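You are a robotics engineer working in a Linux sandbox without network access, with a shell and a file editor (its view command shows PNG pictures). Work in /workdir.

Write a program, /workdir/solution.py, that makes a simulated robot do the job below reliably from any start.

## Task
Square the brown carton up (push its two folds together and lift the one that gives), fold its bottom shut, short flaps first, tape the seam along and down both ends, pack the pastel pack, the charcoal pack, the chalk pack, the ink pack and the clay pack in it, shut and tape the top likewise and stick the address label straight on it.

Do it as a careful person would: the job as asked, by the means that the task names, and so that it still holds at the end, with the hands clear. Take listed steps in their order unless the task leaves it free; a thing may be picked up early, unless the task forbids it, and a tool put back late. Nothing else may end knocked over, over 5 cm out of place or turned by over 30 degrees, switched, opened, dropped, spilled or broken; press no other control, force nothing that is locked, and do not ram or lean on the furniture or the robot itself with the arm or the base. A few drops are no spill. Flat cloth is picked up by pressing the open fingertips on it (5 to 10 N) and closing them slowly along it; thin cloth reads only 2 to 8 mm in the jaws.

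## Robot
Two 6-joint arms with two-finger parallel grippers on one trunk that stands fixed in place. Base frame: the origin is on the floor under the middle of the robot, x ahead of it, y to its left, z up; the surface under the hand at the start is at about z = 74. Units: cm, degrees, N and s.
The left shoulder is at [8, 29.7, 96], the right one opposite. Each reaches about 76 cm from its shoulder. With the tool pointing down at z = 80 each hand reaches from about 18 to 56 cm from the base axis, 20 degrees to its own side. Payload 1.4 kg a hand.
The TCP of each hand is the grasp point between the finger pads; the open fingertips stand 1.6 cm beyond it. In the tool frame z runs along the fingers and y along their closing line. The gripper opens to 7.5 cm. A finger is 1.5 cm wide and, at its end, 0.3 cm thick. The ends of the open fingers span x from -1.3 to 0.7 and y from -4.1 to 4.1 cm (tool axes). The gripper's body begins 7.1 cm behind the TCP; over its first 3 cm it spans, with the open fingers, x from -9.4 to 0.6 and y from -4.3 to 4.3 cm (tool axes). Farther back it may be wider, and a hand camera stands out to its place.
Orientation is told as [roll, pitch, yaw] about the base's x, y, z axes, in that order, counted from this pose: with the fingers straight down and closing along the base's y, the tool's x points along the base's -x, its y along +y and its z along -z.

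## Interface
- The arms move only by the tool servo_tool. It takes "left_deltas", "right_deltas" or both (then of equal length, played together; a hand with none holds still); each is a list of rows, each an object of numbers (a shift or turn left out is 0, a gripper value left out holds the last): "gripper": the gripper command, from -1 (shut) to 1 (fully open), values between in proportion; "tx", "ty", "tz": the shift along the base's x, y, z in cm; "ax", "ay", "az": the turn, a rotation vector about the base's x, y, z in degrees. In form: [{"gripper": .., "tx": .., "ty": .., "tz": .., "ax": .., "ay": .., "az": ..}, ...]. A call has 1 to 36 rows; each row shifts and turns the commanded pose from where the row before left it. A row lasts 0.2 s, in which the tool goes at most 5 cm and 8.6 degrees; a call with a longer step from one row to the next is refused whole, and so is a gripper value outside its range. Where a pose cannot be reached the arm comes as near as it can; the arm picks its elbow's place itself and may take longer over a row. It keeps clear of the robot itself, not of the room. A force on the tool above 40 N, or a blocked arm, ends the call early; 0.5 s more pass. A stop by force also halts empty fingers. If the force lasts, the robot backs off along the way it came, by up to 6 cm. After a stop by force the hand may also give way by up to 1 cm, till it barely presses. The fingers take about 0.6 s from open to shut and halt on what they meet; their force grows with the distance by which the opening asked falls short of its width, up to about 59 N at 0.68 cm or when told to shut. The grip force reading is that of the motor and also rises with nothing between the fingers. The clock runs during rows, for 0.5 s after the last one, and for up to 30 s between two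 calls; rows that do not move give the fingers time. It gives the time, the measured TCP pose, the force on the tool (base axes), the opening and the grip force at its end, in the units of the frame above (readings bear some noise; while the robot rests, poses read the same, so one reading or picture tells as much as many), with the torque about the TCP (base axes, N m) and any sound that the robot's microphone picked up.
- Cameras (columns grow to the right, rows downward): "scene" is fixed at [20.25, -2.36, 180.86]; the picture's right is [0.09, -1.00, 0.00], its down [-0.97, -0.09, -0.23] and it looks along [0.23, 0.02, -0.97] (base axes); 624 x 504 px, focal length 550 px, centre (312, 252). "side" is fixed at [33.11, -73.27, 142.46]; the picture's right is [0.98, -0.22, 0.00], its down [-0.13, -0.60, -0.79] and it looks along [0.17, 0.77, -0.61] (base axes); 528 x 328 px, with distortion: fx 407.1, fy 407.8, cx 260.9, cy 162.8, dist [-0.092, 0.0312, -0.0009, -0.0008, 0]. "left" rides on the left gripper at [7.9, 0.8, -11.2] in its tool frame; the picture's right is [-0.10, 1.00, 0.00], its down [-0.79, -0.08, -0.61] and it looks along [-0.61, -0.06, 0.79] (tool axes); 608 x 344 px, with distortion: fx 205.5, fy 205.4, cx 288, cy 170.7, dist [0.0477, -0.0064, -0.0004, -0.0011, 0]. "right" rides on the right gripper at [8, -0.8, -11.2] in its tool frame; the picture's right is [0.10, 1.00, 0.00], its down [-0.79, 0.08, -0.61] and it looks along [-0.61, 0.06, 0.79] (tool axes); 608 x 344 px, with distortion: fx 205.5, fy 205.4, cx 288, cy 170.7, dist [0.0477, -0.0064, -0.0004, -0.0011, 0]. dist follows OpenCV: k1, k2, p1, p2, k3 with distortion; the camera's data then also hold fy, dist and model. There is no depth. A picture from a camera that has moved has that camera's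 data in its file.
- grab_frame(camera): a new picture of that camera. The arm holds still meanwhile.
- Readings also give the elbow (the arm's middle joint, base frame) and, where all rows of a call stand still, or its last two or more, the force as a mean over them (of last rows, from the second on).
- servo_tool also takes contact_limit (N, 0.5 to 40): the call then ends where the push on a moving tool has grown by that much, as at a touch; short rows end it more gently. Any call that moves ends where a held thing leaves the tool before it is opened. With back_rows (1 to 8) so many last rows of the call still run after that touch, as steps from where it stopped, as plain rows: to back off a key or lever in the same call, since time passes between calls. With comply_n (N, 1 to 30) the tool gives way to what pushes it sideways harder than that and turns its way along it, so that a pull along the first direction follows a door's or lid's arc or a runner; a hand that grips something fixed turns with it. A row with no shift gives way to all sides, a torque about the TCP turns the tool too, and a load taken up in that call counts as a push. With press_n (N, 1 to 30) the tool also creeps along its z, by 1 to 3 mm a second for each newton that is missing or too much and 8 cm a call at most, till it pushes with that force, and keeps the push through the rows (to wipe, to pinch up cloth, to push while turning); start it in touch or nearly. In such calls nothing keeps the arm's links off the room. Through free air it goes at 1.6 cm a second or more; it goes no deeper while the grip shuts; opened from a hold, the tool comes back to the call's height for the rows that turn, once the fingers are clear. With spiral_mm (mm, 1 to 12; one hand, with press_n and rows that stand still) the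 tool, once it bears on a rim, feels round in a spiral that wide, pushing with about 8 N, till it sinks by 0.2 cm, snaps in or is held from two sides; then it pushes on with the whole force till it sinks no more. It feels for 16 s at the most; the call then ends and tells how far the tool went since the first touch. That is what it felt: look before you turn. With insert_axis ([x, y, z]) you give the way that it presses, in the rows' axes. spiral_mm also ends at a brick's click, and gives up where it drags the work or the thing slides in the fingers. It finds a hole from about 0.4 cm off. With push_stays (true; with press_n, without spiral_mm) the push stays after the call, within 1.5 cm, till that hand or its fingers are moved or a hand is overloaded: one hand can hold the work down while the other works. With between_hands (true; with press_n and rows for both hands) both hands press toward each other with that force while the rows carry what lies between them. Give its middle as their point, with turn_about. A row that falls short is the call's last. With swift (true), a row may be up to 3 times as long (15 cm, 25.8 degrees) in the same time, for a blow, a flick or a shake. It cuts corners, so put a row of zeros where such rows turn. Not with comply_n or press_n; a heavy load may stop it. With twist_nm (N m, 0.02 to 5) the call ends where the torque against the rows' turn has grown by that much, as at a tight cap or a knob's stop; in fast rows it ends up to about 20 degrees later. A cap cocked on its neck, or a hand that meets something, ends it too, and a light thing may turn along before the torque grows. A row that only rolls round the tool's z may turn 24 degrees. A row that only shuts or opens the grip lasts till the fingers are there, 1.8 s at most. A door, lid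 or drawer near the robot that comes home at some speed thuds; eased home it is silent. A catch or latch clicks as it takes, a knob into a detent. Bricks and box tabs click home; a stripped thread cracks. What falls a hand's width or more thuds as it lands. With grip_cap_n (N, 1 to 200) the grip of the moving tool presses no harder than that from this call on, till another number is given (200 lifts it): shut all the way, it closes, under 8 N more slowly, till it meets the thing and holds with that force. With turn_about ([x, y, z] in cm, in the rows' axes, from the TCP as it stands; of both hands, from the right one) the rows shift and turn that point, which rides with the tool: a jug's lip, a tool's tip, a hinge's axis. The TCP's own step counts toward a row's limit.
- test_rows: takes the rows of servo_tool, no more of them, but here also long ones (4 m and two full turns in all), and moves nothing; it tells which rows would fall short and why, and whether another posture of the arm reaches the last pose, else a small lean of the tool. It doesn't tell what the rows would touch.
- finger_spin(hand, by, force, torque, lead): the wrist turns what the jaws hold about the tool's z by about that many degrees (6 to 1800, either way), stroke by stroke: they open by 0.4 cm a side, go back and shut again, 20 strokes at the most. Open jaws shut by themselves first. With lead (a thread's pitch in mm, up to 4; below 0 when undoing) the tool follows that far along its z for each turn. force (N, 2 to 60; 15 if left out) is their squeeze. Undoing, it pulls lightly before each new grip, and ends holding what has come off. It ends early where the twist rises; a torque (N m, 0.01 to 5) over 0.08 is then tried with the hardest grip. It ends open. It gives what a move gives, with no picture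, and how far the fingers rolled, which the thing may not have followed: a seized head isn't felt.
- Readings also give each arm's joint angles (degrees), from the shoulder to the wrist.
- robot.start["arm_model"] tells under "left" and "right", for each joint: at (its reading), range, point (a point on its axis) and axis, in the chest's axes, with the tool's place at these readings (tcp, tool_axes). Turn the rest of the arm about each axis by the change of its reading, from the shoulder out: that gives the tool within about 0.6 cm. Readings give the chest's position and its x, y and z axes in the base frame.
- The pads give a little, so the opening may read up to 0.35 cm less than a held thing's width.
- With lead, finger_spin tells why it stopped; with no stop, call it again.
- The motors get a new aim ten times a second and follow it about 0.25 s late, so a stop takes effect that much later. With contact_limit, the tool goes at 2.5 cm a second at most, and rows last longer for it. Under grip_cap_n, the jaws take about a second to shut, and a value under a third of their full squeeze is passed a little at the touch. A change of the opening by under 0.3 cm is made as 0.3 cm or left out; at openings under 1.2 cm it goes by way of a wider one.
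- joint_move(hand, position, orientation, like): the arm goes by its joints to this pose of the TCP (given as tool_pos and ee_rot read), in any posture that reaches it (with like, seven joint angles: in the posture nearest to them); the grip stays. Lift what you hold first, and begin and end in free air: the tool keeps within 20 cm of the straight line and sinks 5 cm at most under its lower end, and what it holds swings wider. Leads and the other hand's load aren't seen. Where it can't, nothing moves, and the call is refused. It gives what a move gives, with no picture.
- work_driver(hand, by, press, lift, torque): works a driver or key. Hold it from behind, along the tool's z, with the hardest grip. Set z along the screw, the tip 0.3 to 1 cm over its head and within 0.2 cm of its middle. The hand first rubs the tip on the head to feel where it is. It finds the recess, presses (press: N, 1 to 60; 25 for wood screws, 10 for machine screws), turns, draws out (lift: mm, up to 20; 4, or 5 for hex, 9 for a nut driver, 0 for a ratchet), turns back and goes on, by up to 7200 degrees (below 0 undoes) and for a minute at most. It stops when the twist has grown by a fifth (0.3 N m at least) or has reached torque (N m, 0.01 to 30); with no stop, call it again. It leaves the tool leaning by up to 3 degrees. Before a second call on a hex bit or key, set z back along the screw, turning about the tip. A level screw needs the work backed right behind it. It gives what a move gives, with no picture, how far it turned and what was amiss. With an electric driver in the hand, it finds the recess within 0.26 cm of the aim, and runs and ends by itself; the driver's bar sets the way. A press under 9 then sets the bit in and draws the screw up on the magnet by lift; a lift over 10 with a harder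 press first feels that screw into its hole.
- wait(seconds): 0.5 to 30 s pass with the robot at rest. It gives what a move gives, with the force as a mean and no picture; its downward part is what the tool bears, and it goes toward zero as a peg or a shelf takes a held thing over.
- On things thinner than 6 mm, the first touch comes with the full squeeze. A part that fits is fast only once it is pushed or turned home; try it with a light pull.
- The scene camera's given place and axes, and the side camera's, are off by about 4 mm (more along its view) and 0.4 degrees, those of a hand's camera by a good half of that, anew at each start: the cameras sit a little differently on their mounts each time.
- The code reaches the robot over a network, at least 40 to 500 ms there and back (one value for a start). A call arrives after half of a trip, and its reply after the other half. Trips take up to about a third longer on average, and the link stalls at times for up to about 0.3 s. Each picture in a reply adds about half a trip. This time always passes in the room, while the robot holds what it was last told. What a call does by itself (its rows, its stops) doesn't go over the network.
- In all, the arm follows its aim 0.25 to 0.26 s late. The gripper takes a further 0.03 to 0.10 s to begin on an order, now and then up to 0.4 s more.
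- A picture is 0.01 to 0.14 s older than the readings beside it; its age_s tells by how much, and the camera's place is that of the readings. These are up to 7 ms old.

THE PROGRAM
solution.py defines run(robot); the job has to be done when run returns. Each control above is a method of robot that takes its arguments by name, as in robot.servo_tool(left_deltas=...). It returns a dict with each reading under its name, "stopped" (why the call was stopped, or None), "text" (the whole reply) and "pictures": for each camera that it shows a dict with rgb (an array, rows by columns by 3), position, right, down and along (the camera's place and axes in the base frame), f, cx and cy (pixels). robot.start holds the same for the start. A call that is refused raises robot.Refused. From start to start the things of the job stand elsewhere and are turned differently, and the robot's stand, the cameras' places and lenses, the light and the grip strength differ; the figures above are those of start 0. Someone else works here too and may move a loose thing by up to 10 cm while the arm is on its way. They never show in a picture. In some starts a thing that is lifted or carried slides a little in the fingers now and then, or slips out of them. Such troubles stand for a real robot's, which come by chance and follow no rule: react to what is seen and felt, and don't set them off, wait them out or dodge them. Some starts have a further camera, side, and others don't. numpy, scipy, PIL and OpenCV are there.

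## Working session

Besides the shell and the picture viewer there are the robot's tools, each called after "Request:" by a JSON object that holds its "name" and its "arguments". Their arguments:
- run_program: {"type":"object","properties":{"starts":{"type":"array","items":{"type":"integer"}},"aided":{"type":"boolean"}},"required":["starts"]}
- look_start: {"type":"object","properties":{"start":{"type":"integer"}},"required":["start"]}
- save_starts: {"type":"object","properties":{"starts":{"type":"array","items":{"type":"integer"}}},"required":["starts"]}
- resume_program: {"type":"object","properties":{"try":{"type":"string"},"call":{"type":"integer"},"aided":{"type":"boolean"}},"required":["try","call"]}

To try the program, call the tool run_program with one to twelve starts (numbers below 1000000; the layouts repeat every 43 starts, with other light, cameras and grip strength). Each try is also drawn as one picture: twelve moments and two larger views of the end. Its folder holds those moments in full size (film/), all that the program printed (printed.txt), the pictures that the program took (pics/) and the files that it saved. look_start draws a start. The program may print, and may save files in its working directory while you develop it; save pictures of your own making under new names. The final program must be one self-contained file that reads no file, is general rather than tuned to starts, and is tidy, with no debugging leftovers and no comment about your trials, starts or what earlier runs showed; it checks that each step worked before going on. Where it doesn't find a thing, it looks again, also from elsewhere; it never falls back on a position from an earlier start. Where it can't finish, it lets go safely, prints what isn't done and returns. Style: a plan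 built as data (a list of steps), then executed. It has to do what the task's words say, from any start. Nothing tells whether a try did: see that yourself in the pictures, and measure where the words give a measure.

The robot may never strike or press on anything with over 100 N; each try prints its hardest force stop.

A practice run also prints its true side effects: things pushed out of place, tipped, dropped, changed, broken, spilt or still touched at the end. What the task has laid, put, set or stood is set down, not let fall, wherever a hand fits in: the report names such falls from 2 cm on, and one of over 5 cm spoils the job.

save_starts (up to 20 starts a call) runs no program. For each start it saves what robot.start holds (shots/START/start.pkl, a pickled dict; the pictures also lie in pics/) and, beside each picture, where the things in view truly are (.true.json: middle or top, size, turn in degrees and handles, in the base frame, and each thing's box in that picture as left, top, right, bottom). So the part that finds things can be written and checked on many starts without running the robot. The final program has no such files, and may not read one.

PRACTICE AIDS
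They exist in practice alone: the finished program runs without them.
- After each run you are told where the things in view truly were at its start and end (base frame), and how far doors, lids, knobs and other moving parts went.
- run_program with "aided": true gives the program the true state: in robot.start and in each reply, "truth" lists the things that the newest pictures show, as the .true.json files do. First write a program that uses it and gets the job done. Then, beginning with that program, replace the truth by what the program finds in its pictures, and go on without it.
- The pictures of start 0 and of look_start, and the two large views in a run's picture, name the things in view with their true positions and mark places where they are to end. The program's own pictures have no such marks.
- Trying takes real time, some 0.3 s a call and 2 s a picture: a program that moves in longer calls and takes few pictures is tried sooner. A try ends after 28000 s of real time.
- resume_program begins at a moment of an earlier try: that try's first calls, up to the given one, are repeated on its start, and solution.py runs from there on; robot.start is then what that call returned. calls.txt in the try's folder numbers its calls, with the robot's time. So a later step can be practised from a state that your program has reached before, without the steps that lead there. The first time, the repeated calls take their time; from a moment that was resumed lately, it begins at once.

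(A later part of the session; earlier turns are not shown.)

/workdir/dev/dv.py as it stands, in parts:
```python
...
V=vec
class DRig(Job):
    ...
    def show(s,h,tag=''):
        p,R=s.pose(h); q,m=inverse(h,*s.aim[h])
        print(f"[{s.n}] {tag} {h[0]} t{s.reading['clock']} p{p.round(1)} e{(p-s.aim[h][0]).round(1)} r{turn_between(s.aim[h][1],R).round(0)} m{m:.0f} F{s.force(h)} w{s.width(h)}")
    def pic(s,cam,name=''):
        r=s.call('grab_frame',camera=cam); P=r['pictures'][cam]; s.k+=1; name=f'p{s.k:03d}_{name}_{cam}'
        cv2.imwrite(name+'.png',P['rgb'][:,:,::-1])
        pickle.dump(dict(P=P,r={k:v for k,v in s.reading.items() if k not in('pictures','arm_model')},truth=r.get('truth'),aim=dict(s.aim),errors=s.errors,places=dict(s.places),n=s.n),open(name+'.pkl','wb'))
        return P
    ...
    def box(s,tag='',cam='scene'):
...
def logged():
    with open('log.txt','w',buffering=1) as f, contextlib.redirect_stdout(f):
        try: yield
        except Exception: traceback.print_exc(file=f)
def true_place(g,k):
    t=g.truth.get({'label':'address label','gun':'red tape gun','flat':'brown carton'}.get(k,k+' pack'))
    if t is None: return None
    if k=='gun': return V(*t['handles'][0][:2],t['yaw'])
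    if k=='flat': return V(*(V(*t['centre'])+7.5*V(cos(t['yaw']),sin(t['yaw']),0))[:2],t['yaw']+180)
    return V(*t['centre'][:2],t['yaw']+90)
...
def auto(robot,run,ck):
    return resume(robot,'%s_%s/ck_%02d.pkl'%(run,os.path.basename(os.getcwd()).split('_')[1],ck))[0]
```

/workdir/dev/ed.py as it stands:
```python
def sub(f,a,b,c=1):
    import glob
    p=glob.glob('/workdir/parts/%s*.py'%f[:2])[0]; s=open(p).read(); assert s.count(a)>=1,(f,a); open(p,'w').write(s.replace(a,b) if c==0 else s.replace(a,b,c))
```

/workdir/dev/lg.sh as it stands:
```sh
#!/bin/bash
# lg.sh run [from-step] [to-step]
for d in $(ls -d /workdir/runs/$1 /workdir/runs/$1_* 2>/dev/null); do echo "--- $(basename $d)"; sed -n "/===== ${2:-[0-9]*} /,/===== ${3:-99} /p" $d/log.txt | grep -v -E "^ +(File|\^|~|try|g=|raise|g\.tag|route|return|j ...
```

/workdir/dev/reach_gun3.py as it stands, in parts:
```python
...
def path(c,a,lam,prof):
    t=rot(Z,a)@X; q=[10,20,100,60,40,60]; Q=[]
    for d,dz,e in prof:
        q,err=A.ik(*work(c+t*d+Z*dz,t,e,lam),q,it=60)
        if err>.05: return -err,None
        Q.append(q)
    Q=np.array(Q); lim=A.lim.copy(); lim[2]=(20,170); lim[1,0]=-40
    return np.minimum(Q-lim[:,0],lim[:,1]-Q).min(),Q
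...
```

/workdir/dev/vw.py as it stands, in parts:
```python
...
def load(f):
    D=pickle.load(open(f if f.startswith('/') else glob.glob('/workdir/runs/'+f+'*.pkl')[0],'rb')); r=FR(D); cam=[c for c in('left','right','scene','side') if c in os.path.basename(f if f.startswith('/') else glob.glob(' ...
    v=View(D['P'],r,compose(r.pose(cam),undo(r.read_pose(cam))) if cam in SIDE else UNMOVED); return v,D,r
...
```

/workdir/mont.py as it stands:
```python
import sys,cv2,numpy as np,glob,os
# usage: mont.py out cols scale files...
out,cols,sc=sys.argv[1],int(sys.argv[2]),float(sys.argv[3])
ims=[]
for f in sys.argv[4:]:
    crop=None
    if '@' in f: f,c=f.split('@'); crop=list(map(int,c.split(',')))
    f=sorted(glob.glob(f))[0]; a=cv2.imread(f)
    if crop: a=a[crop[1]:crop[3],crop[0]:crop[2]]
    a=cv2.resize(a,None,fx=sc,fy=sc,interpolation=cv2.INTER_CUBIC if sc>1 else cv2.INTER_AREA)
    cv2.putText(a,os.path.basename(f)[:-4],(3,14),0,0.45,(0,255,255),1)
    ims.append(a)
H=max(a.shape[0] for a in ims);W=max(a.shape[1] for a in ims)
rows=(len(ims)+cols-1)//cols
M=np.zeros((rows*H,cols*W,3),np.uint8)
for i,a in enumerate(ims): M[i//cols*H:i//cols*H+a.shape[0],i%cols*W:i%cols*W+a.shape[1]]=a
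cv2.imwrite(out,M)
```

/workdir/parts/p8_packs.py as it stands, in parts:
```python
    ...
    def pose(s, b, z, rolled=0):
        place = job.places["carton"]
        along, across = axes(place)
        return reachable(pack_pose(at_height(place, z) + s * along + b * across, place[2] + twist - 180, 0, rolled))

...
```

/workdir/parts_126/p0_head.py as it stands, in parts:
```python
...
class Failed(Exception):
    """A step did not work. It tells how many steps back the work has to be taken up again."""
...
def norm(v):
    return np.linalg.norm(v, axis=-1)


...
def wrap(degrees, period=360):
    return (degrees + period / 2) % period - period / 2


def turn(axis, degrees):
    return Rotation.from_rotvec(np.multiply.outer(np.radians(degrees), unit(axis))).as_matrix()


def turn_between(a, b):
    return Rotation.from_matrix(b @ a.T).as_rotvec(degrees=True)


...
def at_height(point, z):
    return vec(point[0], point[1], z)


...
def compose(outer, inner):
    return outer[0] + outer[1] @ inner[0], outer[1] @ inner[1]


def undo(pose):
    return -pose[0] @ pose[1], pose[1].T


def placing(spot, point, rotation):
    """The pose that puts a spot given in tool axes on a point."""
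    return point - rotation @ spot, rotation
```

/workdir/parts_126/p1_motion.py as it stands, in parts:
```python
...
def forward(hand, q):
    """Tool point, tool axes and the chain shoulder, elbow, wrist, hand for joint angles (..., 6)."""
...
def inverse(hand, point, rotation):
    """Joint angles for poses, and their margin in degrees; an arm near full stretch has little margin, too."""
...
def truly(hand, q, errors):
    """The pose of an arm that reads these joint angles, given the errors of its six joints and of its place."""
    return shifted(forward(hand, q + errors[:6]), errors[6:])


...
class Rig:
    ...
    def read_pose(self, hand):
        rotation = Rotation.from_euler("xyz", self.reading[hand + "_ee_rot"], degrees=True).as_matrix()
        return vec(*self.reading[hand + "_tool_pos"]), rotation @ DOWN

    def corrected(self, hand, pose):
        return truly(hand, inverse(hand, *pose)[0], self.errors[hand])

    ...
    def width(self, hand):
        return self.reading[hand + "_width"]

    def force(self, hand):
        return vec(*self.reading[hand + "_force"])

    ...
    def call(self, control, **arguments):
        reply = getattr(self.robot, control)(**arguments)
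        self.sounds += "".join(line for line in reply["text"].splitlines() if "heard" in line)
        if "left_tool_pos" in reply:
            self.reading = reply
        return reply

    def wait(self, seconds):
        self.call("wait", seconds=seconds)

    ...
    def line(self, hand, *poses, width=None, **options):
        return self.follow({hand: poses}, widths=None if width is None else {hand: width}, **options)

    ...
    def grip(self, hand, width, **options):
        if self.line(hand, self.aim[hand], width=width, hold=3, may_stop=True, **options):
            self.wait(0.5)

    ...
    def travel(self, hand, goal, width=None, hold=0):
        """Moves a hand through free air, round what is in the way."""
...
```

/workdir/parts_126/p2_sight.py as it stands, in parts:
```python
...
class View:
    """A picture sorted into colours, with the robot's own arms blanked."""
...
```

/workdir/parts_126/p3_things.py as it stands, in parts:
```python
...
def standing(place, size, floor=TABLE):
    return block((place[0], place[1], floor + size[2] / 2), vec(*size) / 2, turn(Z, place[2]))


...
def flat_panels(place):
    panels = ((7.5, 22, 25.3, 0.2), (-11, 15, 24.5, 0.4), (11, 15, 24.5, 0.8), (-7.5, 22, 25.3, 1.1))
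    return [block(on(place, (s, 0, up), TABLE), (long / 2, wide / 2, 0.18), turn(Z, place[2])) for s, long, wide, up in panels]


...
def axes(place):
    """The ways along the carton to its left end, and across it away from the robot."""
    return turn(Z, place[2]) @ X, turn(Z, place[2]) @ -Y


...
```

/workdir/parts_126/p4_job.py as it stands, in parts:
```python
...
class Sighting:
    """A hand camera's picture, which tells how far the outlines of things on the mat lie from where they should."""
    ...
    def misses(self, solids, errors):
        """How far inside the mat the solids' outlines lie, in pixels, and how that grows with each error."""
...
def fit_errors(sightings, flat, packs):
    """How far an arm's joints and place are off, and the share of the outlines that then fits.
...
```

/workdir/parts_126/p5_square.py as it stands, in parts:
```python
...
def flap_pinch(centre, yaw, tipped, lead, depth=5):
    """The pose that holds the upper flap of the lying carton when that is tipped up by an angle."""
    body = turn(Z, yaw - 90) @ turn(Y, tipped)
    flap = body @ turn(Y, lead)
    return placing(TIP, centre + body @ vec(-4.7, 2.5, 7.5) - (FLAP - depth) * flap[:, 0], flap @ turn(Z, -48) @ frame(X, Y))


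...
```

View /workdir/v/m.png

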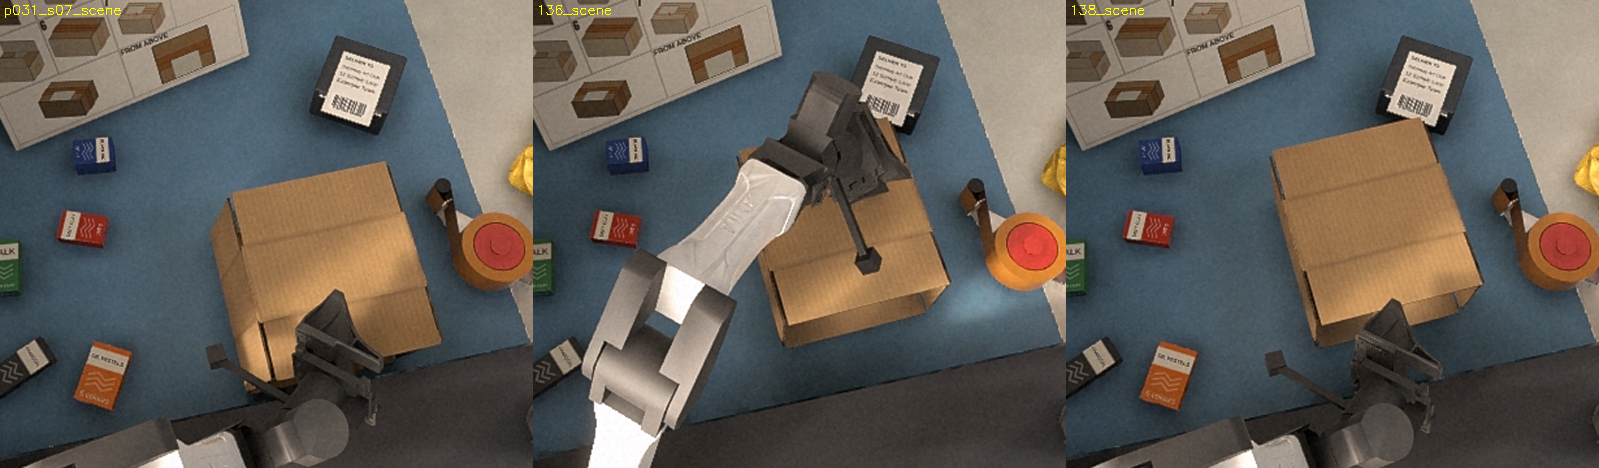

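```bash
cd /workdir; diff parts_124/p5_square.py parts/p5_square.py | grep -c '^[<>]'; grep -h -B3 "pinched" runs/124_start3/log.txt | head -4 | cut -c1-150; cat > solution.py <<'EOF'
import sys; sys.path.insert(0,'/workdir/dev')
from dv import *
def run(robot):
    with logged():
        g=auto(robot,'126',6)
        place=g.places['tube']; centre,yaw=at_height(place,TABLE+HALF_SHORT+0.1)+2*HALF_SHORT*cos(place[3])*axes(place)[0],place[2]
        def entering(depth,lead,up):
            point,rotation=flap_pinch(centre,yaw,0,0,depth)
            return placing(TIP,point+rotation@TIP+up*Z,turn(axes(place)[0],lead)@rotation)
        g.travel('left',entering(-3,25,2),width=OPEN,hold=1); g.show('left'); print(g.errors['left'])
        g.line('left',entering(4.5,20,0.7),speed=1.5,hold=1); g.show('left'); g.pic('left','a'); g.box('in')
        g.grip('left',0,grip_cap_n=200); g.show('left'); print(g.reading['text'][:900]); g.pic('left','b'); g.pic('scene','b'); g.box('shut')
        if 'side' in robot.start['pictures'] or 1:
            try: g.pic('side','b')
            except Exception as e: print(e)
        g.wait(2); g.show('left'); g.grip('left',0); g.show('left'); g.box('again')
EOF
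```

```text
12
CHECKPOINT 06 call 115 t 251.1
===== 7 stand it bottom up
[117 t258] seek tube [39.4 -8.2 92.9 88.5] err [ 0.8 -0.8 -1.1] shear 92 
[120 t263] pinched 0.3 | c [38.8 -7.6 82. ] yaw 92 shear 87 fb-15
```

Request:
{"name": "resume_program", "arguments": {"try": "126_start3", "call": 116, "aided": true}}

```text
start 3: the program ran to its end; ended at 282 s after 12 calls; force stops 0; side effects: parcel front bottom is still touched; picture: runs/127_start3/film.png
truly, at the start (base frame, cm): brown carton middle [30.1, 4.7, 74.2], turned -68.0 degrees; pastel pack middle [26.0, 25.1, 75.2], turned -119.0 degrees; brown carton inside top [26.0, 3.1, 81.8], turned -68.0 degrees; charcoal pack middle [29.6, 36.9, 75.1], turned -156.0 degrees; chalk pack middle [45.2, 37.4, 75.4], turned -96.0 degrees; ink pack middle [60.6, 21.0, 76.0], turned 173.0 degrees; clay pack middle [48.9, 24.6, 75.2], turned -21.0 degrees; address label middle [60.8, -21.1, 81.5], turned -123.0 degrees; brown carton front bottom flap middle [21.9, 1.4, 74.2], turned to 0.0 degrees (shut 90.0, open 0.0); brown carton back bottom flap middle [27.5, -12.5, 75.1], turned to 0.0 degrees (shut 90.0, open 0.0); brown carton left bottom flap middle [20.9, 4.8, 74.8], turned to 0.0 degrees (shut 90.0, open 0.0); brown carton back wall middle [35.7, -9.2, 75.1], turned to 178.0 degrees (shut 90.0, open 0.0); brown carton left wall middle [28.8, 8.0, 74.8], turned to 2.0 degrees (shut 90.0, open 0.0); brown carton right bottom flap middle [29.2, -15.6, 74.4], turned to -0.0 degrees (shut 90.0, open 0.0); brown carton right wall middle [37.1, -12.4, 74.4], turned to 2.0 degrees (shut 90.0, open 0.0); brown carton front top flap middle [38.4, 8.1, 74.2], turned to 0.0 degrees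 (shut 90.0, open 0.0)
truly, at the end (base frame, cm): brown carton middle [39.5, -8.3, 89.7], turned 90.0 degrees; pastel pack middle [26.0, 25.1, 75.2], turned -119.0 degrees; charcoal pack middle [29.6, 36.9, 75.1], turned -156.0 degrees; chalk pack middle [45.2, 37.4, 75.4], turned -96.0 degrees; ink pack middle [60.6, 21.0, 76.0], turned 173.0 degrees; clay pack middle [48.9, 24.6, 75.2], turned -21.0 degrees; address label middle [60.8, -21.1, 81.5], turned -123.0 degrees; brown carton front bottom flap middle [30.7, -8.2, 91.0], turned to -14.4 degrees (shut 90.0, open 0.0); brown carton right bottom flap middle [30.7, 3.7, 82.4], turned to 0.0 degrees (shut 90.0, open 0.0); brown carton right wall middle [39.2, 3.7, 82.0], turned to 83.9 degrees (shut 90.0, open 0.0); brown carton back bottom flap middle [30.0, -6.7, 74.8], turned to 0.7 degrees (shut 90.0, open 0.0); brown carton left bottom flap middle [30.6, -18.6, 82.3], turned to 0.2 degrees (shut 90.0, open 0.0); brown carton front top flap middle [48.3, -8.3, 89.3], turned to 0.1 degrees (shut 90.0, open 0.0); brown carton back wall middle [38.8, -6.7, 74.4], turned to 96.1 degrees (shut 90.0, open 0.0); brown carton left wall middle [39.1, -18.7, 82.0], turned to 83.9 degrees (shut 90.0, open 0.0); brown carton right top flap middle [47.7, 3.6, 81.7], turned to 0.4 degrees (shut 90.0, open 0.0)
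truly, parts that move: brown carton front bottom flap turns from 90 (shut) to 0 (open) degrees: 0 at the start, -14.4 to 0 on the way, -14.4 at the end; brown carton back bottom flap turns from 90 (shut) to 0 (open) degrees: 0 at the start, 0 to 0.7 on the way, 0.7 at the end; brown carton left bottom flap turns from 90 (shut) to 0 (open) degrees: 0 at the start, 0 to 0.2 on the way, 0.2 at the end; brown carton back wall turns from 90 (shut) to 0 (open) degrees: 178 at the start, 45 to 178 on the way, 96.1 at the end; brown carton left wall turns from 90 (shut) to 0 (open) degrees: 2 at the start, 2 to 135 on the way, 83.9 at the end; brown carton right bottom flap turns from 90 (shut) to 0 (open) degrees: -0 at the start, -0 to -0 on the way, 0 at the end; brown carton right wall turns from 90 (shut) to 0 (open) degrees: 2 at the start, 2 to 106.4 on the way, 83.9 at the end; brown carton front top flap turns from 90 (shut) to 0 (open) degrees: 0 at the start, 0 to 0.1 on the way, 0.1 at the end
```

```bash
cd /workdir; cut -c1-400 runs/127_start3/log.txt | head -30; python3 mont.py v/m.png 2 1.2 runs/127_start3/p00*.png
```

```text
[117]  l t266.3 p[23.  -4.2 91.9] e[ 0.2 -0.2  0.1] r[-1.  1. -0.] m19 F[ 0.8 -0.6  1.7] w7.5
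[ 0.58 -0.5   0.71  2.78 -0.01 -2.52  1.73 -0.2  -0.2 ]
[118]  l t268.7 p[30.  -3.2 89.8] e[-0.2  0.6 -0.5] r[1. 1. 0.] m18 F[-0.6  0.8  1.9] w7.5
in c [38.7 -6.8 81.8] yaw 92.0 axis [[-1.0, -0.04, 0.0]] shear 92.7  F [-1.  1.  2.] [ 1. -1.  1.]
[121]  l t273.1 p[30.3 -3.9 91.6] e[ 0.1 -0.1  1.3] r[-1. -2. -0.] m18 F[ 0.1 -0.2  1.8] w0.27
clock: 273.1
left_tool_pos: [29.07, -4.07, 92.7]
left_ee_rot: [81.5, -17.9, -135.1]
left_force: [0.1, -0.2, 1.8]
left_mean force: [-0.65, 1.09, 2.34]
left_moment: [0.04, -0.36, -0.06]
left_width: 0.27
left_finger_force: 53.4
left_joint angles: [70.0, 18.1, 0.0, 154.9, -74.3, 112.1, -68.7]
left_elbow: [9.5, 20.4, 121.11]
right_tool_pos: [10.46, -46.9, 99.42]
right_ee_rot: [-0.7, -0.8, -78.5]
right_force: [0.6, -1.3, 1.0]
right_mean force: [0.56, -0.75, 0.18]
right_moment: [-0.03, -0.09, -0.02]
right_width: 0.0
right_finger_force: 40.9
right_joint angles: [-75.3, -12.3, 0.0, 112.1, 79.4, 90.7, 3.2]
right_elbow: [5.11, -26.49, 121.79]
left joints allow a turn about the tool's z of: [50.0, -90.0]
chest position: [0.0, 0.01, 96.0]
chest axes: [[1.0, 0.0, 0.0], [0.0, 1.0, 0.0], [0.0, 0.0, 1.0]]
shut c [39.1 -7.5 82.1] yaw 90.0 axis [[-1.0, 0.0, 0.04]] shear 84.0 fb-14 F [ 0. -0.  2.] [ 1. -1.  1.]
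[126]  l t278.8 p[30.3 -4.  91.7] e[ 0.1 -0.1  1.3] r[-1. -2. -0.] m18 F[-1.1  0.7  3.4] w0.27
[127]  l t280.6 p[30.3 -4.  91.7] e[ 0.1 -0.2  1.3] r[-1. -2. -0.] m18 F[-1.   0.5  3.2] w0.27
```

View /workdir/v/m.png

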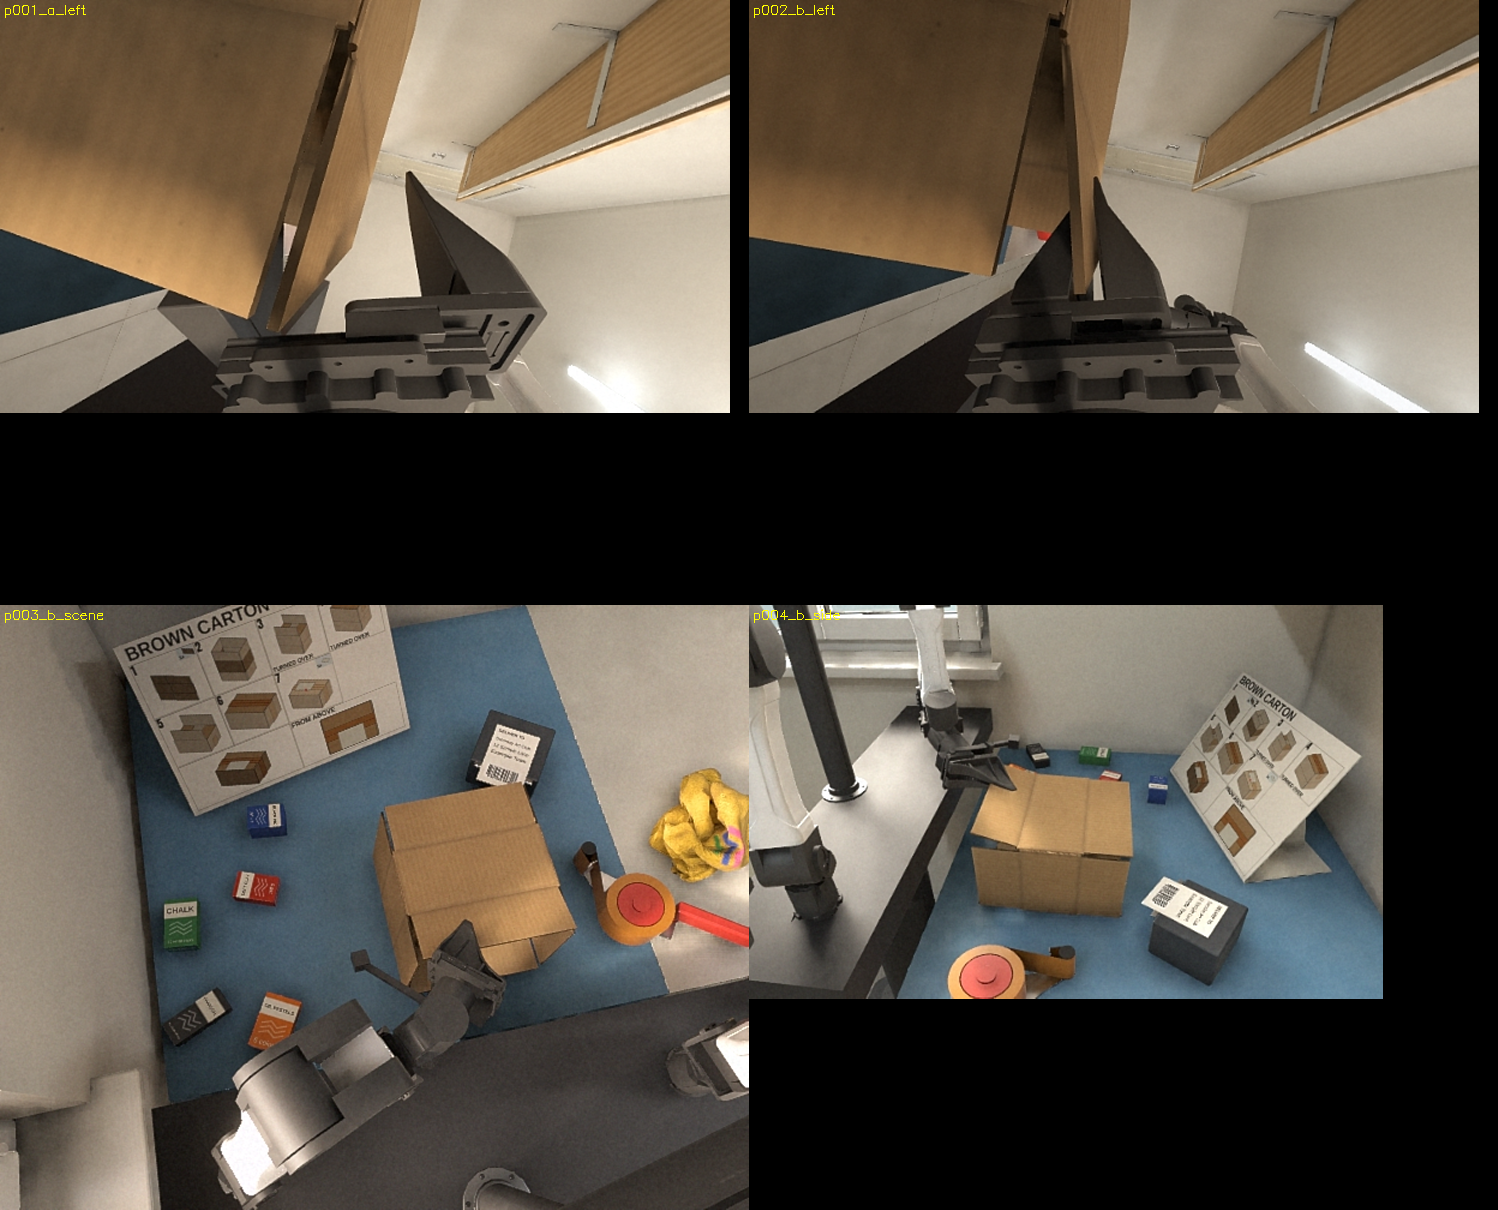

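```bash
cd /workdir/dev; cat > e4.py <<'EOF'
from ed import sub
sub('p5','''    job.line("left", entering(4.5, 20, 0.7), speed=1.5, hold=1)
    job.grip("left", 0, grip_cap_n=200)
    dbg(job, "pinched", job.width("left"), "truth")
    if not 0.1 < job.width("left") < 1:
        raise Failed("the fingers missed the flap")
''','''    for depth in (3.6, 2.6):
        job.line("left", entering(depth, 20, 0.7), speed=1.5, hold=1)
        job.grip("left", 0, grip_cap_n=200)
        dbg(job, "pinched", job.width("left"), "truth")
        if 0.1 < job.width("left") < 1:
            break
        job.grip("left", OPEN)
    else:
        job.line("left", entering(-3, 25, 2), speed=1.5)
        raise Failed("the fingers missed the flap")
''')
sub('p5','(15, 5, 10)), 4.5))','(15, 5, 10)), depth))')
sub('p5','90, 4, 4.5), flap_pinch(stood, FOLDING_YAW, 90, 0, 4.5)','90, 4, depth), flap_pinch(stood, FOLDING_YAW, 90, 0, depth)')
sub('p5','def flap_pinch(centre, yaw, tipped, lead, depth=5):','def flap_pinch(centre, yaw, tipped, lead, depth):')
EOF
python3 e4.py; cd ..; W=150 dev/lg.sh 126_start7 15 17 | head -22; W=150 dev/lg.sh 126_start48 15 16 | sed -n 1,22p
```

```text
--- 126_start7
===== 15 pack the pastel pack
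[413 t763] seek carton [39.2 -0. 87.8 90.4] err [-0.1 0.5 -0.2] lb98
[414 t763] seek pastel None 
[417 t774] seek pastel [33.3 24.3 161.4] err [0.4 0.3 -0.6]
[419 t779] seek near pastel [33.1 24.4 161.3] err [0.2 0.4 -0.7]
[427 t789] seized pastel [341.3, 0, 0] 5.6 0.4 | s 24.2 b -7.2 z [74.0, 76.4] yaw 74 tilt 0
[430 t798] seek carton [39.3 -0.1 87.7 89.7] err [-0. 0.4 -0.3] rb97
[437 t809] stowed pastel 1.2 [-4.3 3.4 4.7] | s 0.7 b 3.3 z [74.5, 78.4] yaw -4 tilt 10
[441 t821] seek carton [42. 0. 91.7 90. ] err [0.1 0.5 -0.3] fb91 rb93
[444 t821] berth pastel [0.6 2.6] | s 1.0 b 2.7 z [74.4, 77.7] yaw 0 tilt 6
===== 16 pack the charcoal pack
[445 t821] seek carton [42. 0.1 91.7 89.8] err [0.1 0.5 -0.3] fb91 rb93
[446 t821] seek charcoal None 
[448 t829] seek charcoal [49.3 24.9 276.3] err [0.2 0.4 1.3]
[450 t835] seek near charcoal [47.9 24.4 274.3] err [-1.2 -0.1 -0.7]
[459 t848] seized charcoal [274.3, 0, 0] 3.9 -0.3 | s 24.7 b 7.5 z [74.0, 76.2] yaw 4 tilt 0
[462 t856] seek carton [42. -0.1 91.7 89.7] err [0.1 0.4 -0.3] rb93
[469 t867] stowed charcoal 2.7 [-4. 1.4 7.4] | s -0.0 b -0.6 z [76.7, 80.2] yaw 0 tilt 9
TROUBLE [470] Failed pack:209 > stow:193
Could not pack the charcoal pack: the hand did not get down into the carton
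===== 16 pack the charcoal pack
--- 126_start48
===== 15 pack the pastel pack
[437 t602] seek carton [39.9 0.2 92.5 91.9] err [0.1 0.4 1.5] lb96
[438 t602] seek pastel [22.5 24.3 277.8] err [-0.2 0.7 -1.2]
[440 t614] seek near charcoal None 
[442 t619] seek charcoal [29.9 23.7 267.7] err [-0.1 0.7 0.7]
[446 t627] drag charcoal [30.1 23.3 264.9] [2.9 0.7 0. ] 10.0 [4.1 -10. -75.4] 
[450 t630] dragged charcoal [31.7 24. 80. ] | [33.3 23.2 75.1] yaw 267 tilt 0
[451 t630] seek near charcoal None 
[453 t633] seek charcoal [33.4 24. 264.7] err [0.1 0.8 -2.3]
[456 t647] seek near charcoal [33.5 24. 265.9] err [0.2 0.8 -1.1]
[459 t651] drag charcoal [33.4 24. 264.7] [-0.4 -2. 0. ] 10.0 [-1.1 -10. -12.4] 
[463 t654] dragged charcoal [32.9 25.7 79.9] | [33.2 22.7 75.1] yaw 267 tilt 0
[464 t654] seek near charcoal [33.5 23.4 266.2] err [0.3 0.7 -0.8]
[466 t663] seek near charcoal [33.5 23.2 266.4] err [0.3 0.5 -0.6]
[469 t667] drag charcoal [33.5 23.4 266.2] [1.5 -1.4 0. ] 10.0 [-1.2 -10. -13.6] 
[473 t670] dragged charcoal [34.2 22.7 79.9] | [34.8 21.8 75.1] yaw 266 tilt 0
[474 t670] seek near charcoal [35.1 22.3 266.2] err [0.3 0.5 0.2]
[476 t680] seek near charcoal [35.2 22.3 266.2] err [0.4 0.5 0.2]
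[479 t684] drag charcoal [35.1 22.3 266.2] [-2.1 -0.3 0. ] 10.0 [-1.3 -9.9 -14.9] 
[483 t687] dragged charcoal [33.8 22.4 79.7] | [33.2 21.6 75.1] yaw 266 tilt 0
[484 t687] seek near charcoal [33.5 22.1 265.9] err [0.3 0.5 -0.1]
```

```bash
cd /workdir; grep -h "errors" runs/12[46]_start7/log.txt | cut -c1-120; grep -h "stowed" runs/126_start*/log.txt | cut -c1-110 | awk '{printf "%s %s F%s,%s,%s b%s | ", $4,$5,$6,$7,$8,$(NF-7)} NR%4==0{print ""}' | cut -c1-200; echo; python3 - <<'EOF'
import glob,pickle,os
d='/workdir/runs/126_start7/'
# map call numbers to picture files
calls=[l.split() for l in open(d+'calls.txt') if 'grab_frame' in l]
pics=sorted(glob.glob(d+'pics/*.png')); pics=[p for p in pics if not os.path.basename(p).startswith('000')]
print(len(calls),len(pics))
for c,p in zip(calls,pics):
    if 430<=int(c[0])<=437 or 462<=int(c[0])<=470: print(c[0],os.path.basename(p),end='; ')
EOF
cat > dev/cp.py <<'EOF'
"""cp.py run call... : picture files of grab_frame calls"""
import sys,glob,os
d='/workdir/runs/%s/'%sys.argv[1]
calls=[int(l.split()[0]) for l in open(d+'calls.txt') if 'grab_frame' in l]
pics=[p for p in sorted(glob.glob(d+'pics/*.png'),key=lambda p:int(os.path.basename(p).split('_')[0])) if not os.path.basename(p).startswith('000')]
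M=dict(zip(calls[::-1],pics[::-1]))
for a in sys.argv[2:]:
    n,_,crop=a.partition('@'); k=min(M,key=lambda c:abs(c-int(n))); print(M[k]+('@'+crop if crop else ''),end=' ')
EOF
```

```text
[20 t45] errors [ 0.2 -0.3  0.1 -8.1  0.1  3.9 -3.   1.   0. ] 83.0 
[38 t83] errors [-0.6  0.1  0.6 -1.1 -0.5 -0.5 -0.4  0.8 -0.1] 89.7 
[20 t47] errors [ 0.4 -0.2  0.3 -8.3 -0.1  3.9 -2.9  1.2  0.2] 85.6 
[38 t86] errors [-0.6  0.1  0.5 -1.  -0.5 -0.4 -0.4  0.8 -0.1] 90.0 
pastel 1.0 F[-0.2,-0.6,2.6] b3.4 | charcoal 1.3 F[,1.2,-0.9 b-2.2 | chalk 0.3 F[,3.1,-3.9 b-3.3 | ink 0.5 F[,0.2,-0.2 b4.1 | 
clay -0.0 F[0.4,0.2,1.2] b-2.6 | pastel 0.2 F[-0.5,-0.5,0.9] b3.3 | charcoal 0.9 F[-1.,0.4,3.1] b-2.7 | chalk 0.1 F[-0.1,-0.8,1.2] b-3.3 | 
ink 0.4 F[-0.4,0.1,-0.3] b4.1 | pastel 1.0 F[-0.9,-0.6,2.6] b3.4 | charcoal 0.9 F[-0.4,1.2,2. b-2.7 | chalk 0.8 F[-0.8,0.8,3.3] b-3.4 | 
ink 1.1 F[,1.8,-2.4 b3.7 | clay -0.3 F[,0.,-0.1 b-2.8 | pastel 0.6 F[-0.4,-0.5,4.2] b3.2 | charcoal 0.9 F[,0.5,-0.6 b-2.4 | 
chalk 0.2 F[1.,0.6,4.2] b-3.4 | ink 0.5 F[-0.4,-0.8,3.3] b4.0 | clay 1.1 F[,1.,-1.6 b-3.9 | pastel 0.8 F[-0.6,0.8,4.5] b3.5 | 
charcoal 1.1 F[-0.4,0.7,2.7] b-2.7 | chalk 0.6 F[,0.5,-0.3 b-3.3 | ink 0.7 F[0.1,1.,1.1] b4.1 | clay 0.7 F[-0.1,-0.9,6.2] b-3.4 | 
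pastel 0.6 F[-0.8,1.2,3.5] b3.2 | charcoal 0.5 F[-0.3,-0.4,2.1] b-3.2 | chalk 0.4 F[,0.9,-0.7 b-3.3 | ink 0.3 F[0.6,0.3,0.9] b3.2 | 
clay 0.9 F[,1.8,-0.4 b-2.8 | pastel 1.2 F[-4.3,3.4,4.7] b3.3 | charcoal 2.7 F[-4.,1.4,7.4] b-0.6 | charcoal 2.5 F[,1.7,-3.7 b-0.4 | 
charcoal 2.5 F[,2.3,-3.3 b-0.3 | pastel 0.5 F[-1.,0.7,4.7] b3.3 | charcoal 0.9 F[-0.1,-0.5,2.2] b-3.0 | chalk 1.1 F[-1.9,4.2,5.3] b-3.4 | 
ink 0.7 F[-1.6,1.4,0.3] b3.5 | clay 0.1 F[-0.3,0.2,2. b-3.3 | 

192 192
430 458_scene.png; 436 464_scene.png; 437 465_left.png; 462 490_scene.png; 468 496_scene.png; 469 497_left.png; 
```

```bash
cd /workdir; python3 mont.py v/m.png 2 1.3 $(python3 dev/cp.py 126_start7 436@150,80,560,380 437 468@150,80,560,380 469)
```

```text
(no output)
```

View /workdir/v/m.png

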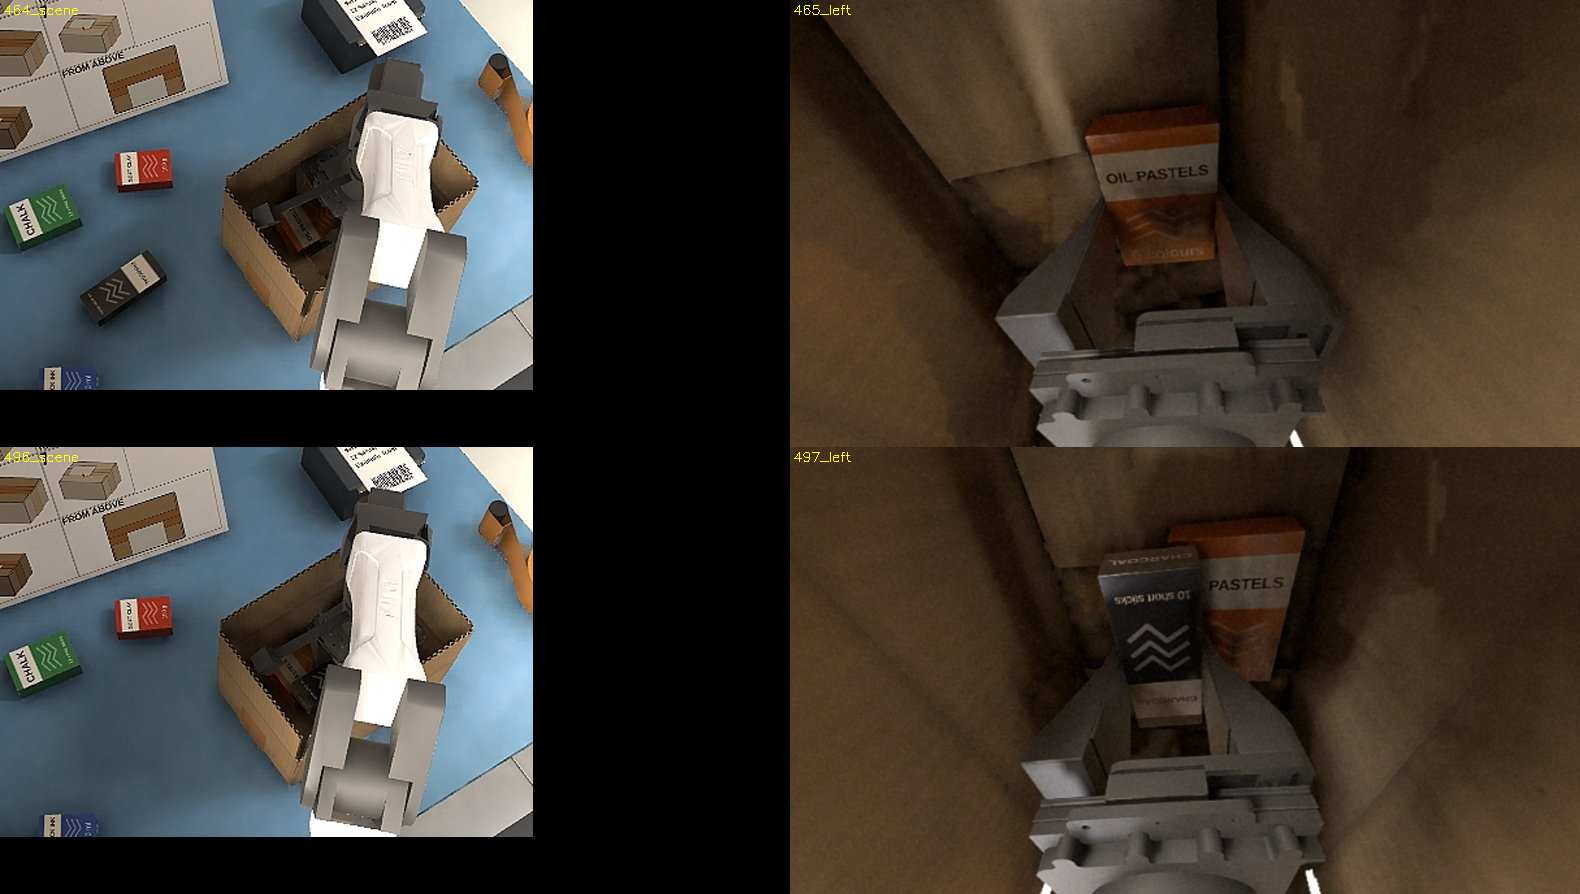

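```bash
cd /workdir/dev; export OMP_NUM_THREADS=1; cat > cam2tool.py <<'EOF'
import json,glob,subprocess,pickle
from dv import *
def readpose(run,hand,f):
    d='/workdir/runs/%s/'%run
    p=sorted(glob.glob(d+'p*_%s.pkl'%hand))[0]; o=pickle.load(open(p,'rb')); P=o['P']; r=o['r']
    R=Rotation.from_euler('xyz',r[hand+'_ee_rot'],degrees=True).as_matrix()@DOWN; T=(V(*r[hand+'_tool_pos']),R)
    C=lambda P:(V(*P['position']),np.array([P['right'],P['down'],P['along']]).T)
    mount=compose(undo(T),C(P)); j=json.load(open(f.replace('.png','.json'))); return compose(C(j),undo(mount))
EOF
python3 - <<'EOF'
from cam2tool import *
import re
for s in (7,2,37,53,64,69,78,30):
    run='126_start%d'%s; log=open('/workdir/runs/%s/log.txt'%run).read().split('\n')
    g=pickle.load(open('/workdir/runs/%s/ck_14.pkl'%run,'rb'))[0]; print(s,g.errors['left'].round(1))
    c=None
    for l in log:
        m=re.search(r'seek carton \[ *([-\d.]+) +([-\d.]+) +([-\d.]+)',l)
        if m: c=V(*map(float,m.groups()))
        if 'stowed' in l and ('pastel' in l or 'charc' in l):
            n=int(l[1:].split()[0]); f=subprocess.check_output(['python3','cp.py',run,str(n)]).decode().strip()
            T=readpose(run,'left',f); B=g.corrected('left',T); pad=B[0]+B[1]@PAD; A,Bx=axes(c)
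            print('   q',inverse('left',*T)[0].round(),'corr',(B[0]-T[0]).round(1),'believed s,b',round((pad-at_height(c,0))@A,1),round((pad-at_height(c,0))@Bx,1),l[l.index('|'):][:16])
EOF
```

```text
7 [ 0.4 -0.2  0.3 -8.3 -0.1  3.9 -2.9  1.2  0.2]
   q [ 44.  63.  54.  64.  97. -53.] corr [-1.  -1.4 -0.1] believed s,b 0.1 3.5 | s 0.7 b 3.3 z 
   q [ 42.  71.  35.  86.  84. -50.] corr [-0.9 -1.4 -0.7] believed s,b -0.2 -3.4 | s -0.0 b -0.6 
   q [ 42.  68.  41.  82.  84. -50.] corr [-0.9 -1.4 -0.6] believed s,b -0.3 -2.9 | s -0.6 b -0.4 
   q [ 41.  67.  44.  80.  84. -49.] corr [-0.9 -1.3 -0.6] believed s,b -0.1 -2.7 | s 0.1 b -0.3 z
2 [ 0.7  0.3 -0.2  0.3  2.8 -4.2 -0.6 -1.2  0.4]
   q [ 41.  57.  67.  46.  93. -48.] corr [-0.2 -1.   0.6] believed s,b -0.2 3.8 | s 0.2 b 3.4 z 
   q [ 43.  62.  56.  63.  81. -45.] corr [-0.2 -1.   0.3] believed s,b -1.7 -2.3 | s -1.2 b -2.2 
37 [ 0.5 -0.4  0.6  0.5  4.  -1.1  0.1  0.2 -0.1]
   q [ 45.  55.  70.  46.  92. -43.] corr [0.3 1.  0.2] believed s,b -0.4 3.7 | s -0.4 b 3.4 z
   q [ 46.  57.  66.  58.  79. -40.] corr [ 0.4  1.1 -0. ] believed s,b -0.9 -2.8 | s -1.1 b -2.7 
53 [ 0.4 -0.2  0.2  1.4  0.5 -2.4  0.2  0.4 -0.2]
   q [ 44.  53.  75.  42.  95. -45.] corr [-0.2  0.7 -0.1] believed s,b -0.6 3.5 | s -0.5 b 3.2 z
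   q [ 44.  56.  69.  56.  83. -44.] corr [-0.2  0.8 -0.1] believed s,b -1.5 -2.3 | s -1.1 b -2.4 
64 [-1.1 -0.2  0.2  0.  -2.9  2.1  0.5  0.1 -0.3]
   q [ 47.  53.  73.  45.  99. -46.] corr [ 0.3  0.3 -0.5] believed s,b -0.4 4.0 | s -0.1 b 3.5 z
   q [ 48.  54.  70.  57.  86. -46.] corr [ 0.3  0.2 -0.3] believed s,b -0.9 -2.4 | s -1.1 b -2.7 
69 [-0.4  0.2  0.5  0.8 -0.3  0.9  1.5  0.7 -0.2]
   q [ 42.  50.  79.  41.  97. -46.] corr [ 1.   1.3 -0.6] believed s,b 0.2 3.8 | s 0.0 b 3.2 z 
   q [ 43.  52.  77.  54.  84. -45.] corr [ 1.   1.3 -0.4] believed s,b -0.2 -3.2 | s -0.4 b -3.2 
78 [ 0.6  0.5  0.   0.3  1.5  1.9  1.3 -0.1  0.3]
   q [ 46.  51.  79.  41.  95. -48.] corr [0.9 0.1 0. ] believed s,b -0.2 3.6 | s 0.4 b 3.3 z 
   q [ 47.  53.  74.  55.  82. -44.] corr [0.9 0.1 0. ] believed s,b -1.0 -3.0 | s -1.3 b -3.0 
30 [-0.2  0.3  0.3  0.7 -0.3 -0.7  0.8  0.5  0.2]
   q [ 46.  54.  73.  43.  97. -43.] corr [ 0.5  1.  -0.2] believed s,b -0.1 3.9 | s -0.4 b 3.3 z
   q [ 47.  56.  68.  57.  83. -43.] corr [ 0.5  1.  -0.1] believed s,b -1.0 -2.5 | s -0.6 b -2.7 
```

```bash
cd /workdir/dev; export OMP_NUM_THREADS=1; ls cal* 2>/dev/null; W=140 ./lg.sh 126_start7 0 2 | head -14; cat > cal9.py <<'EOF'
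import glob,pickle,sys
from dv import *
def load(run,hand,step):
    d='/workdir/runs/%s/'%run; g=pickle.load(open(d+'ck_00.pkl','rb'))[0]; S=[]
    for p in sorted(glob.glob(d+'p*_s%02d_%s.pkl'%(step,hand)))[-8:]:
        o=pickle.load(open(p,'rb')); g.reading=o['r']; g.aim=o['aim']; g.errors=o['errors']; S.append(Sighting(hand,g.read_pose(hand),View(o['P'],g)))
    return g,S
def solids(g,true):
    P={k:(true_place(g,k) if true and true_place(g,k) is not None else g.places[k]) for k in ('flat',*PACKS)}
    P['flat'][2]=g.places['flat'][2]+wrap(P['flat'][2]-g.places['flat'][2],180)
    return flat_panels(P['flat']),[standing(P[k],PACKS[k][1]) for k in PACKS]
def single(s,sol,e0):
    e=e0.copy(); sp=V(.01,.01,.01,5,5,5,3,3,3)
    for scale in np.geomspace(10,1,12):
        m,J=s.misses(sol,e); w=J.T/(1+(m/scale)**2)**2/(2*scale)**2
        e+=np.linalg.solve(np.diag(sp**-2)+w@J,-(e-e0)/sp**2-w@m)
    return e,np.mean(abs(m)<2),len(m)
if __name__=='__main__':
    run,hand=sys.argv[1:3]; g,S=load(run,hand,1 if hand=='left' else 2)
    for true in (0,1):
        F,Pk=solids(g,true); e,f=fit_errors(S,F,Pk); print('true' if true else 'seen',e.round(1),round(f,2))
    for s in S:
        e1,f,n=single(s,F+Pk,e); a,b,c=forward(hand,s.q)[:2],truly(hand,s.q,e),truly(hand,s.q,e1)
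        print(s.q.round(),'model',(b[0]-a[0]).round(1),turn_between(a[1],b[1]).round(1),'single',(c[0]-a[0]).round(1),turn_between(a[1],c[1]).round(1),round(f,2),n)
EOF
python3 cal9.py 126_start7 left
```

```text
calfit.py
calfit2.py
calfit3.py
calfit4.py
calfit5.py
caltest.py
--- 126_start7
===== 0 look round
[3 t7] seek flat [38.5 -1.6 85.1] err [-0.1 0.4 -0.9]
[3 t7] seek label [62.7 -21.2 -2.7] err [-0.3 0.4 -0.7]
[3 t7] seek gun [32.8 -28.6 1.8] err None
[3 t7] seek pastel [33.4 24.3 161.6] err [0.5 0.3 -0.4]
[3 t7] seek charcoal [49.3 25. 273.8] err [0.2 0.5 -1.2]
[3 t7] seek chalk [62.5 28.8 83.5] err [0.2 0.1 -0.5]
[3 t7] seek ink [41.7 36.1 61.3] err [0.3 0.3 0.3]
[3 t7] seek clay [61.6 14.8 64.8] err [0.1 0.1 -0.2]
[3 t7] work [40.5 0. ] 22.8 
===== 1 learn where the left hand is
[20 t47] errors [0.4 -0.2 0.3 -8.3 -0.1 3.9 -2.9 1.2 0.2] 85.6 
[21 t47] seek flat [38.5 -1.6 85. ] err [-0.1 0.4 -1. ]
seen [ 0.4 -0.2  0.3 -8.3 -0.1  3.9 -2.9  1.2  0.2] 0.86
true [-0.2 -0.3  0.2 -8.2  0.   4.  -3.3  0.5  0.1] 0.87
[-7. 40. 76. 75. 39.  1.] model [-0.8  0.7 -0.5] [ 0.9 -5.1  2.7] single [-0.2  0.4 -0.5] [ 1.5 -4.8  2.9] 0.9 113
[  7.  18. 102.  35.  61.  66.] model [-0.5  0.1  1.6] [-2.5 -6.1  3.3] single [-0.9  0.6  1.7] [-3.3 -5.9  2.6] 0.9 114
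[43. 23. 85. 54. 71. 88.] model [-0.9 -1.6  1.5] [-5.8 -4.2  3.7] single [-0.  -0.9  1.6] [-5.9 -1.7  3.8] 0.94 108
[ 55.  24.  92.  67. 116.  41.] model [-1.3 -2.5 -0.3] [-8.3 -5.8  3.8] single [-1.3 -2.2 -0.2] [-8.2 -5.3  4.2] 0.87 156
[ 20.   8. 116.  47.  92.  38.] model [ 0.1 -0.9  0.5] [-3.8 -7.6  4.1] single [-0.  -0.7  0.4] [-4.  -8.   3.7] 0.92 105
[ 34.  -3. 134.  25. 112. -19.] model [-0.9 -1.3  1. ] [-6.9 -7.3  3.5] single [-1.  -1.5  1.2] [-6.9 -7.1  3.8] 0.78 143
[ 29.  11. 113.  64.  95. -74.] model [-0.7 -1.  -0.3] [-4.  -7.8  4.2] single [-0.8 -1.4 -0.9] [-5.  -9.1  3.9] 0.95 83
[ 21.  30.  78.  62.  91. -36.] model [-0.3 -0.8  0.5] [-3.9 -7.5  4.1] single [ 0.2 -1.1  0.4] [-3.7 -7.5  4.3] 0.9 103
```

```bash
cd /workdir/dev; export OMP_NUM_THREADS=1; python3 - <<'EOF'
from cal9 import *
for run in ('126_start7','126_start30'):
  d='/workdir/runs/%s/'%run; g=pickle.load(open(d+'ck_14.pkl','rb'))[0]; print(run)
  for p in sorted(glob.glob(d+'p*_s1[5-7]_*.pkl'))[:30]:
    o=pickle.load(open(p,'rb')); g.reading=o['r']; w=g.width('left')
    if not 3<w<5.9 or g.reading['left_finger_force']<5: continue
    P=g.pose('left'); pad=P[0]+P[1]@PAD
    for t in o['truth']:
        if t['name'].endswith('pack') and norm(V(*t['centre'])-pad)<6: print(p[-18:],o['n'],inverse('left',*g.read_pose('left'))[0].round(),pad.round(1),t['name'][:6],(V(*t['centre'])-pad).round(1),t['tilt'],g.force('left'))
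EOF
```

```text
126_start7
/p066_s15_left.pkl 425 [ 13.  34. 114.  39.  90. -10.] [33.4 24.4 75.4] pastel [-0.5 -0.5 -0.2] 0 [-0.4 -1.9  3. ]
p067_s15_scene.pkl 430 [ 42.  37.  61.  73.  91. -53.] [40.7  1.6 94.9] pastel [ 0.8 -0.  -0.8] 15 [ 1.8 -0.6 -0.9]
/p074_s16_left.pkl 457 [ 13.  55.  76.  57.  89. -76.] [47.9 24.4 74.9] charco [0.6 0.1 0.2] 0 [-1.5  0.4  2.2]
p075_s16_scene.pkl 462 [ 41.  37.  60.  72.  91. -51.] [41.3  1.7 95.9] charco [0.7 0.1 0. ] 18 [-3.   3.2 -3.1]
/p079_s16_left.pkl 488 [ 13.  56.  74.  57.  90. -75.] [48.3 24.1 75. ] charco [ 0.7 -0.2  0.1] 0 [-0.4  0.9  3.3]
p080_s16_scene.pkl 493 [ 41.  36.  61.  73.  91. -51.] [41.   2.  96.2] charco [ 0.7 -0.4 -0.1] 18 [-3.8  3.  -2.5]
/p085_s16_left.pkl 519 [ 14.  57.  71.  59.  90. -73.] [48.4 23.5 75. ] charco [0.8 0.  0.1] 0 [-0.4  0.1  3. ]
p086_s16_scene.pkl 524 [ 41.  35.  63.  73.  90. -49.] [40.2  2.2 95.5] charco [ 0.8 -0.2  0.4] 17 [-3.1  3.5 -2.5]
126_start30
/p075_s15_left.pkl 459 [   8.   65.   56.   57.   91. -105.] [58.4 28.1 74.6] pastel [-0.4 -0.8  0.6] 0 [-2.3 -0.8  3.4]
p076_s15_scene.pkl 464 [ 45.  40.  53.  81.  91. -45.] [39.5  2.3 96.1] pastel [-0.5 -0.6  0.4] 5 [-3.4  4.2 -2. ]
/p082_s16_left.pkl 488 [ 17.  15. 148.  16.  91. -79.] [28.4 28.4 75.2] charco [-0.1 -0.2 -0.1] 0 [0.5 0.5 2.8]
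p083_s16_scene.pkl 493 [ 47.  40.  52.  83.  91. -44.] [38.3  1.9 96.4] charco [-0.7 -0.3 -0.1] 3 [-3.2  2.7 -1.2]
/p089_s17_left.pkl 516 [14. 47. 90. 41. 90.  4.] [44.  21.3 75.3] chalk  [-0.2 -0.4  0.1] 0 [0.4 0.6 1.6]
p090_s17_scene.pkl 521 [ 47.  37.  56.  81.  91. -40.] [37.8  2.1 96.7] chalk  [-0.5 -0.4  0. ] 5 [-4.4  3.2 -2.2]
```

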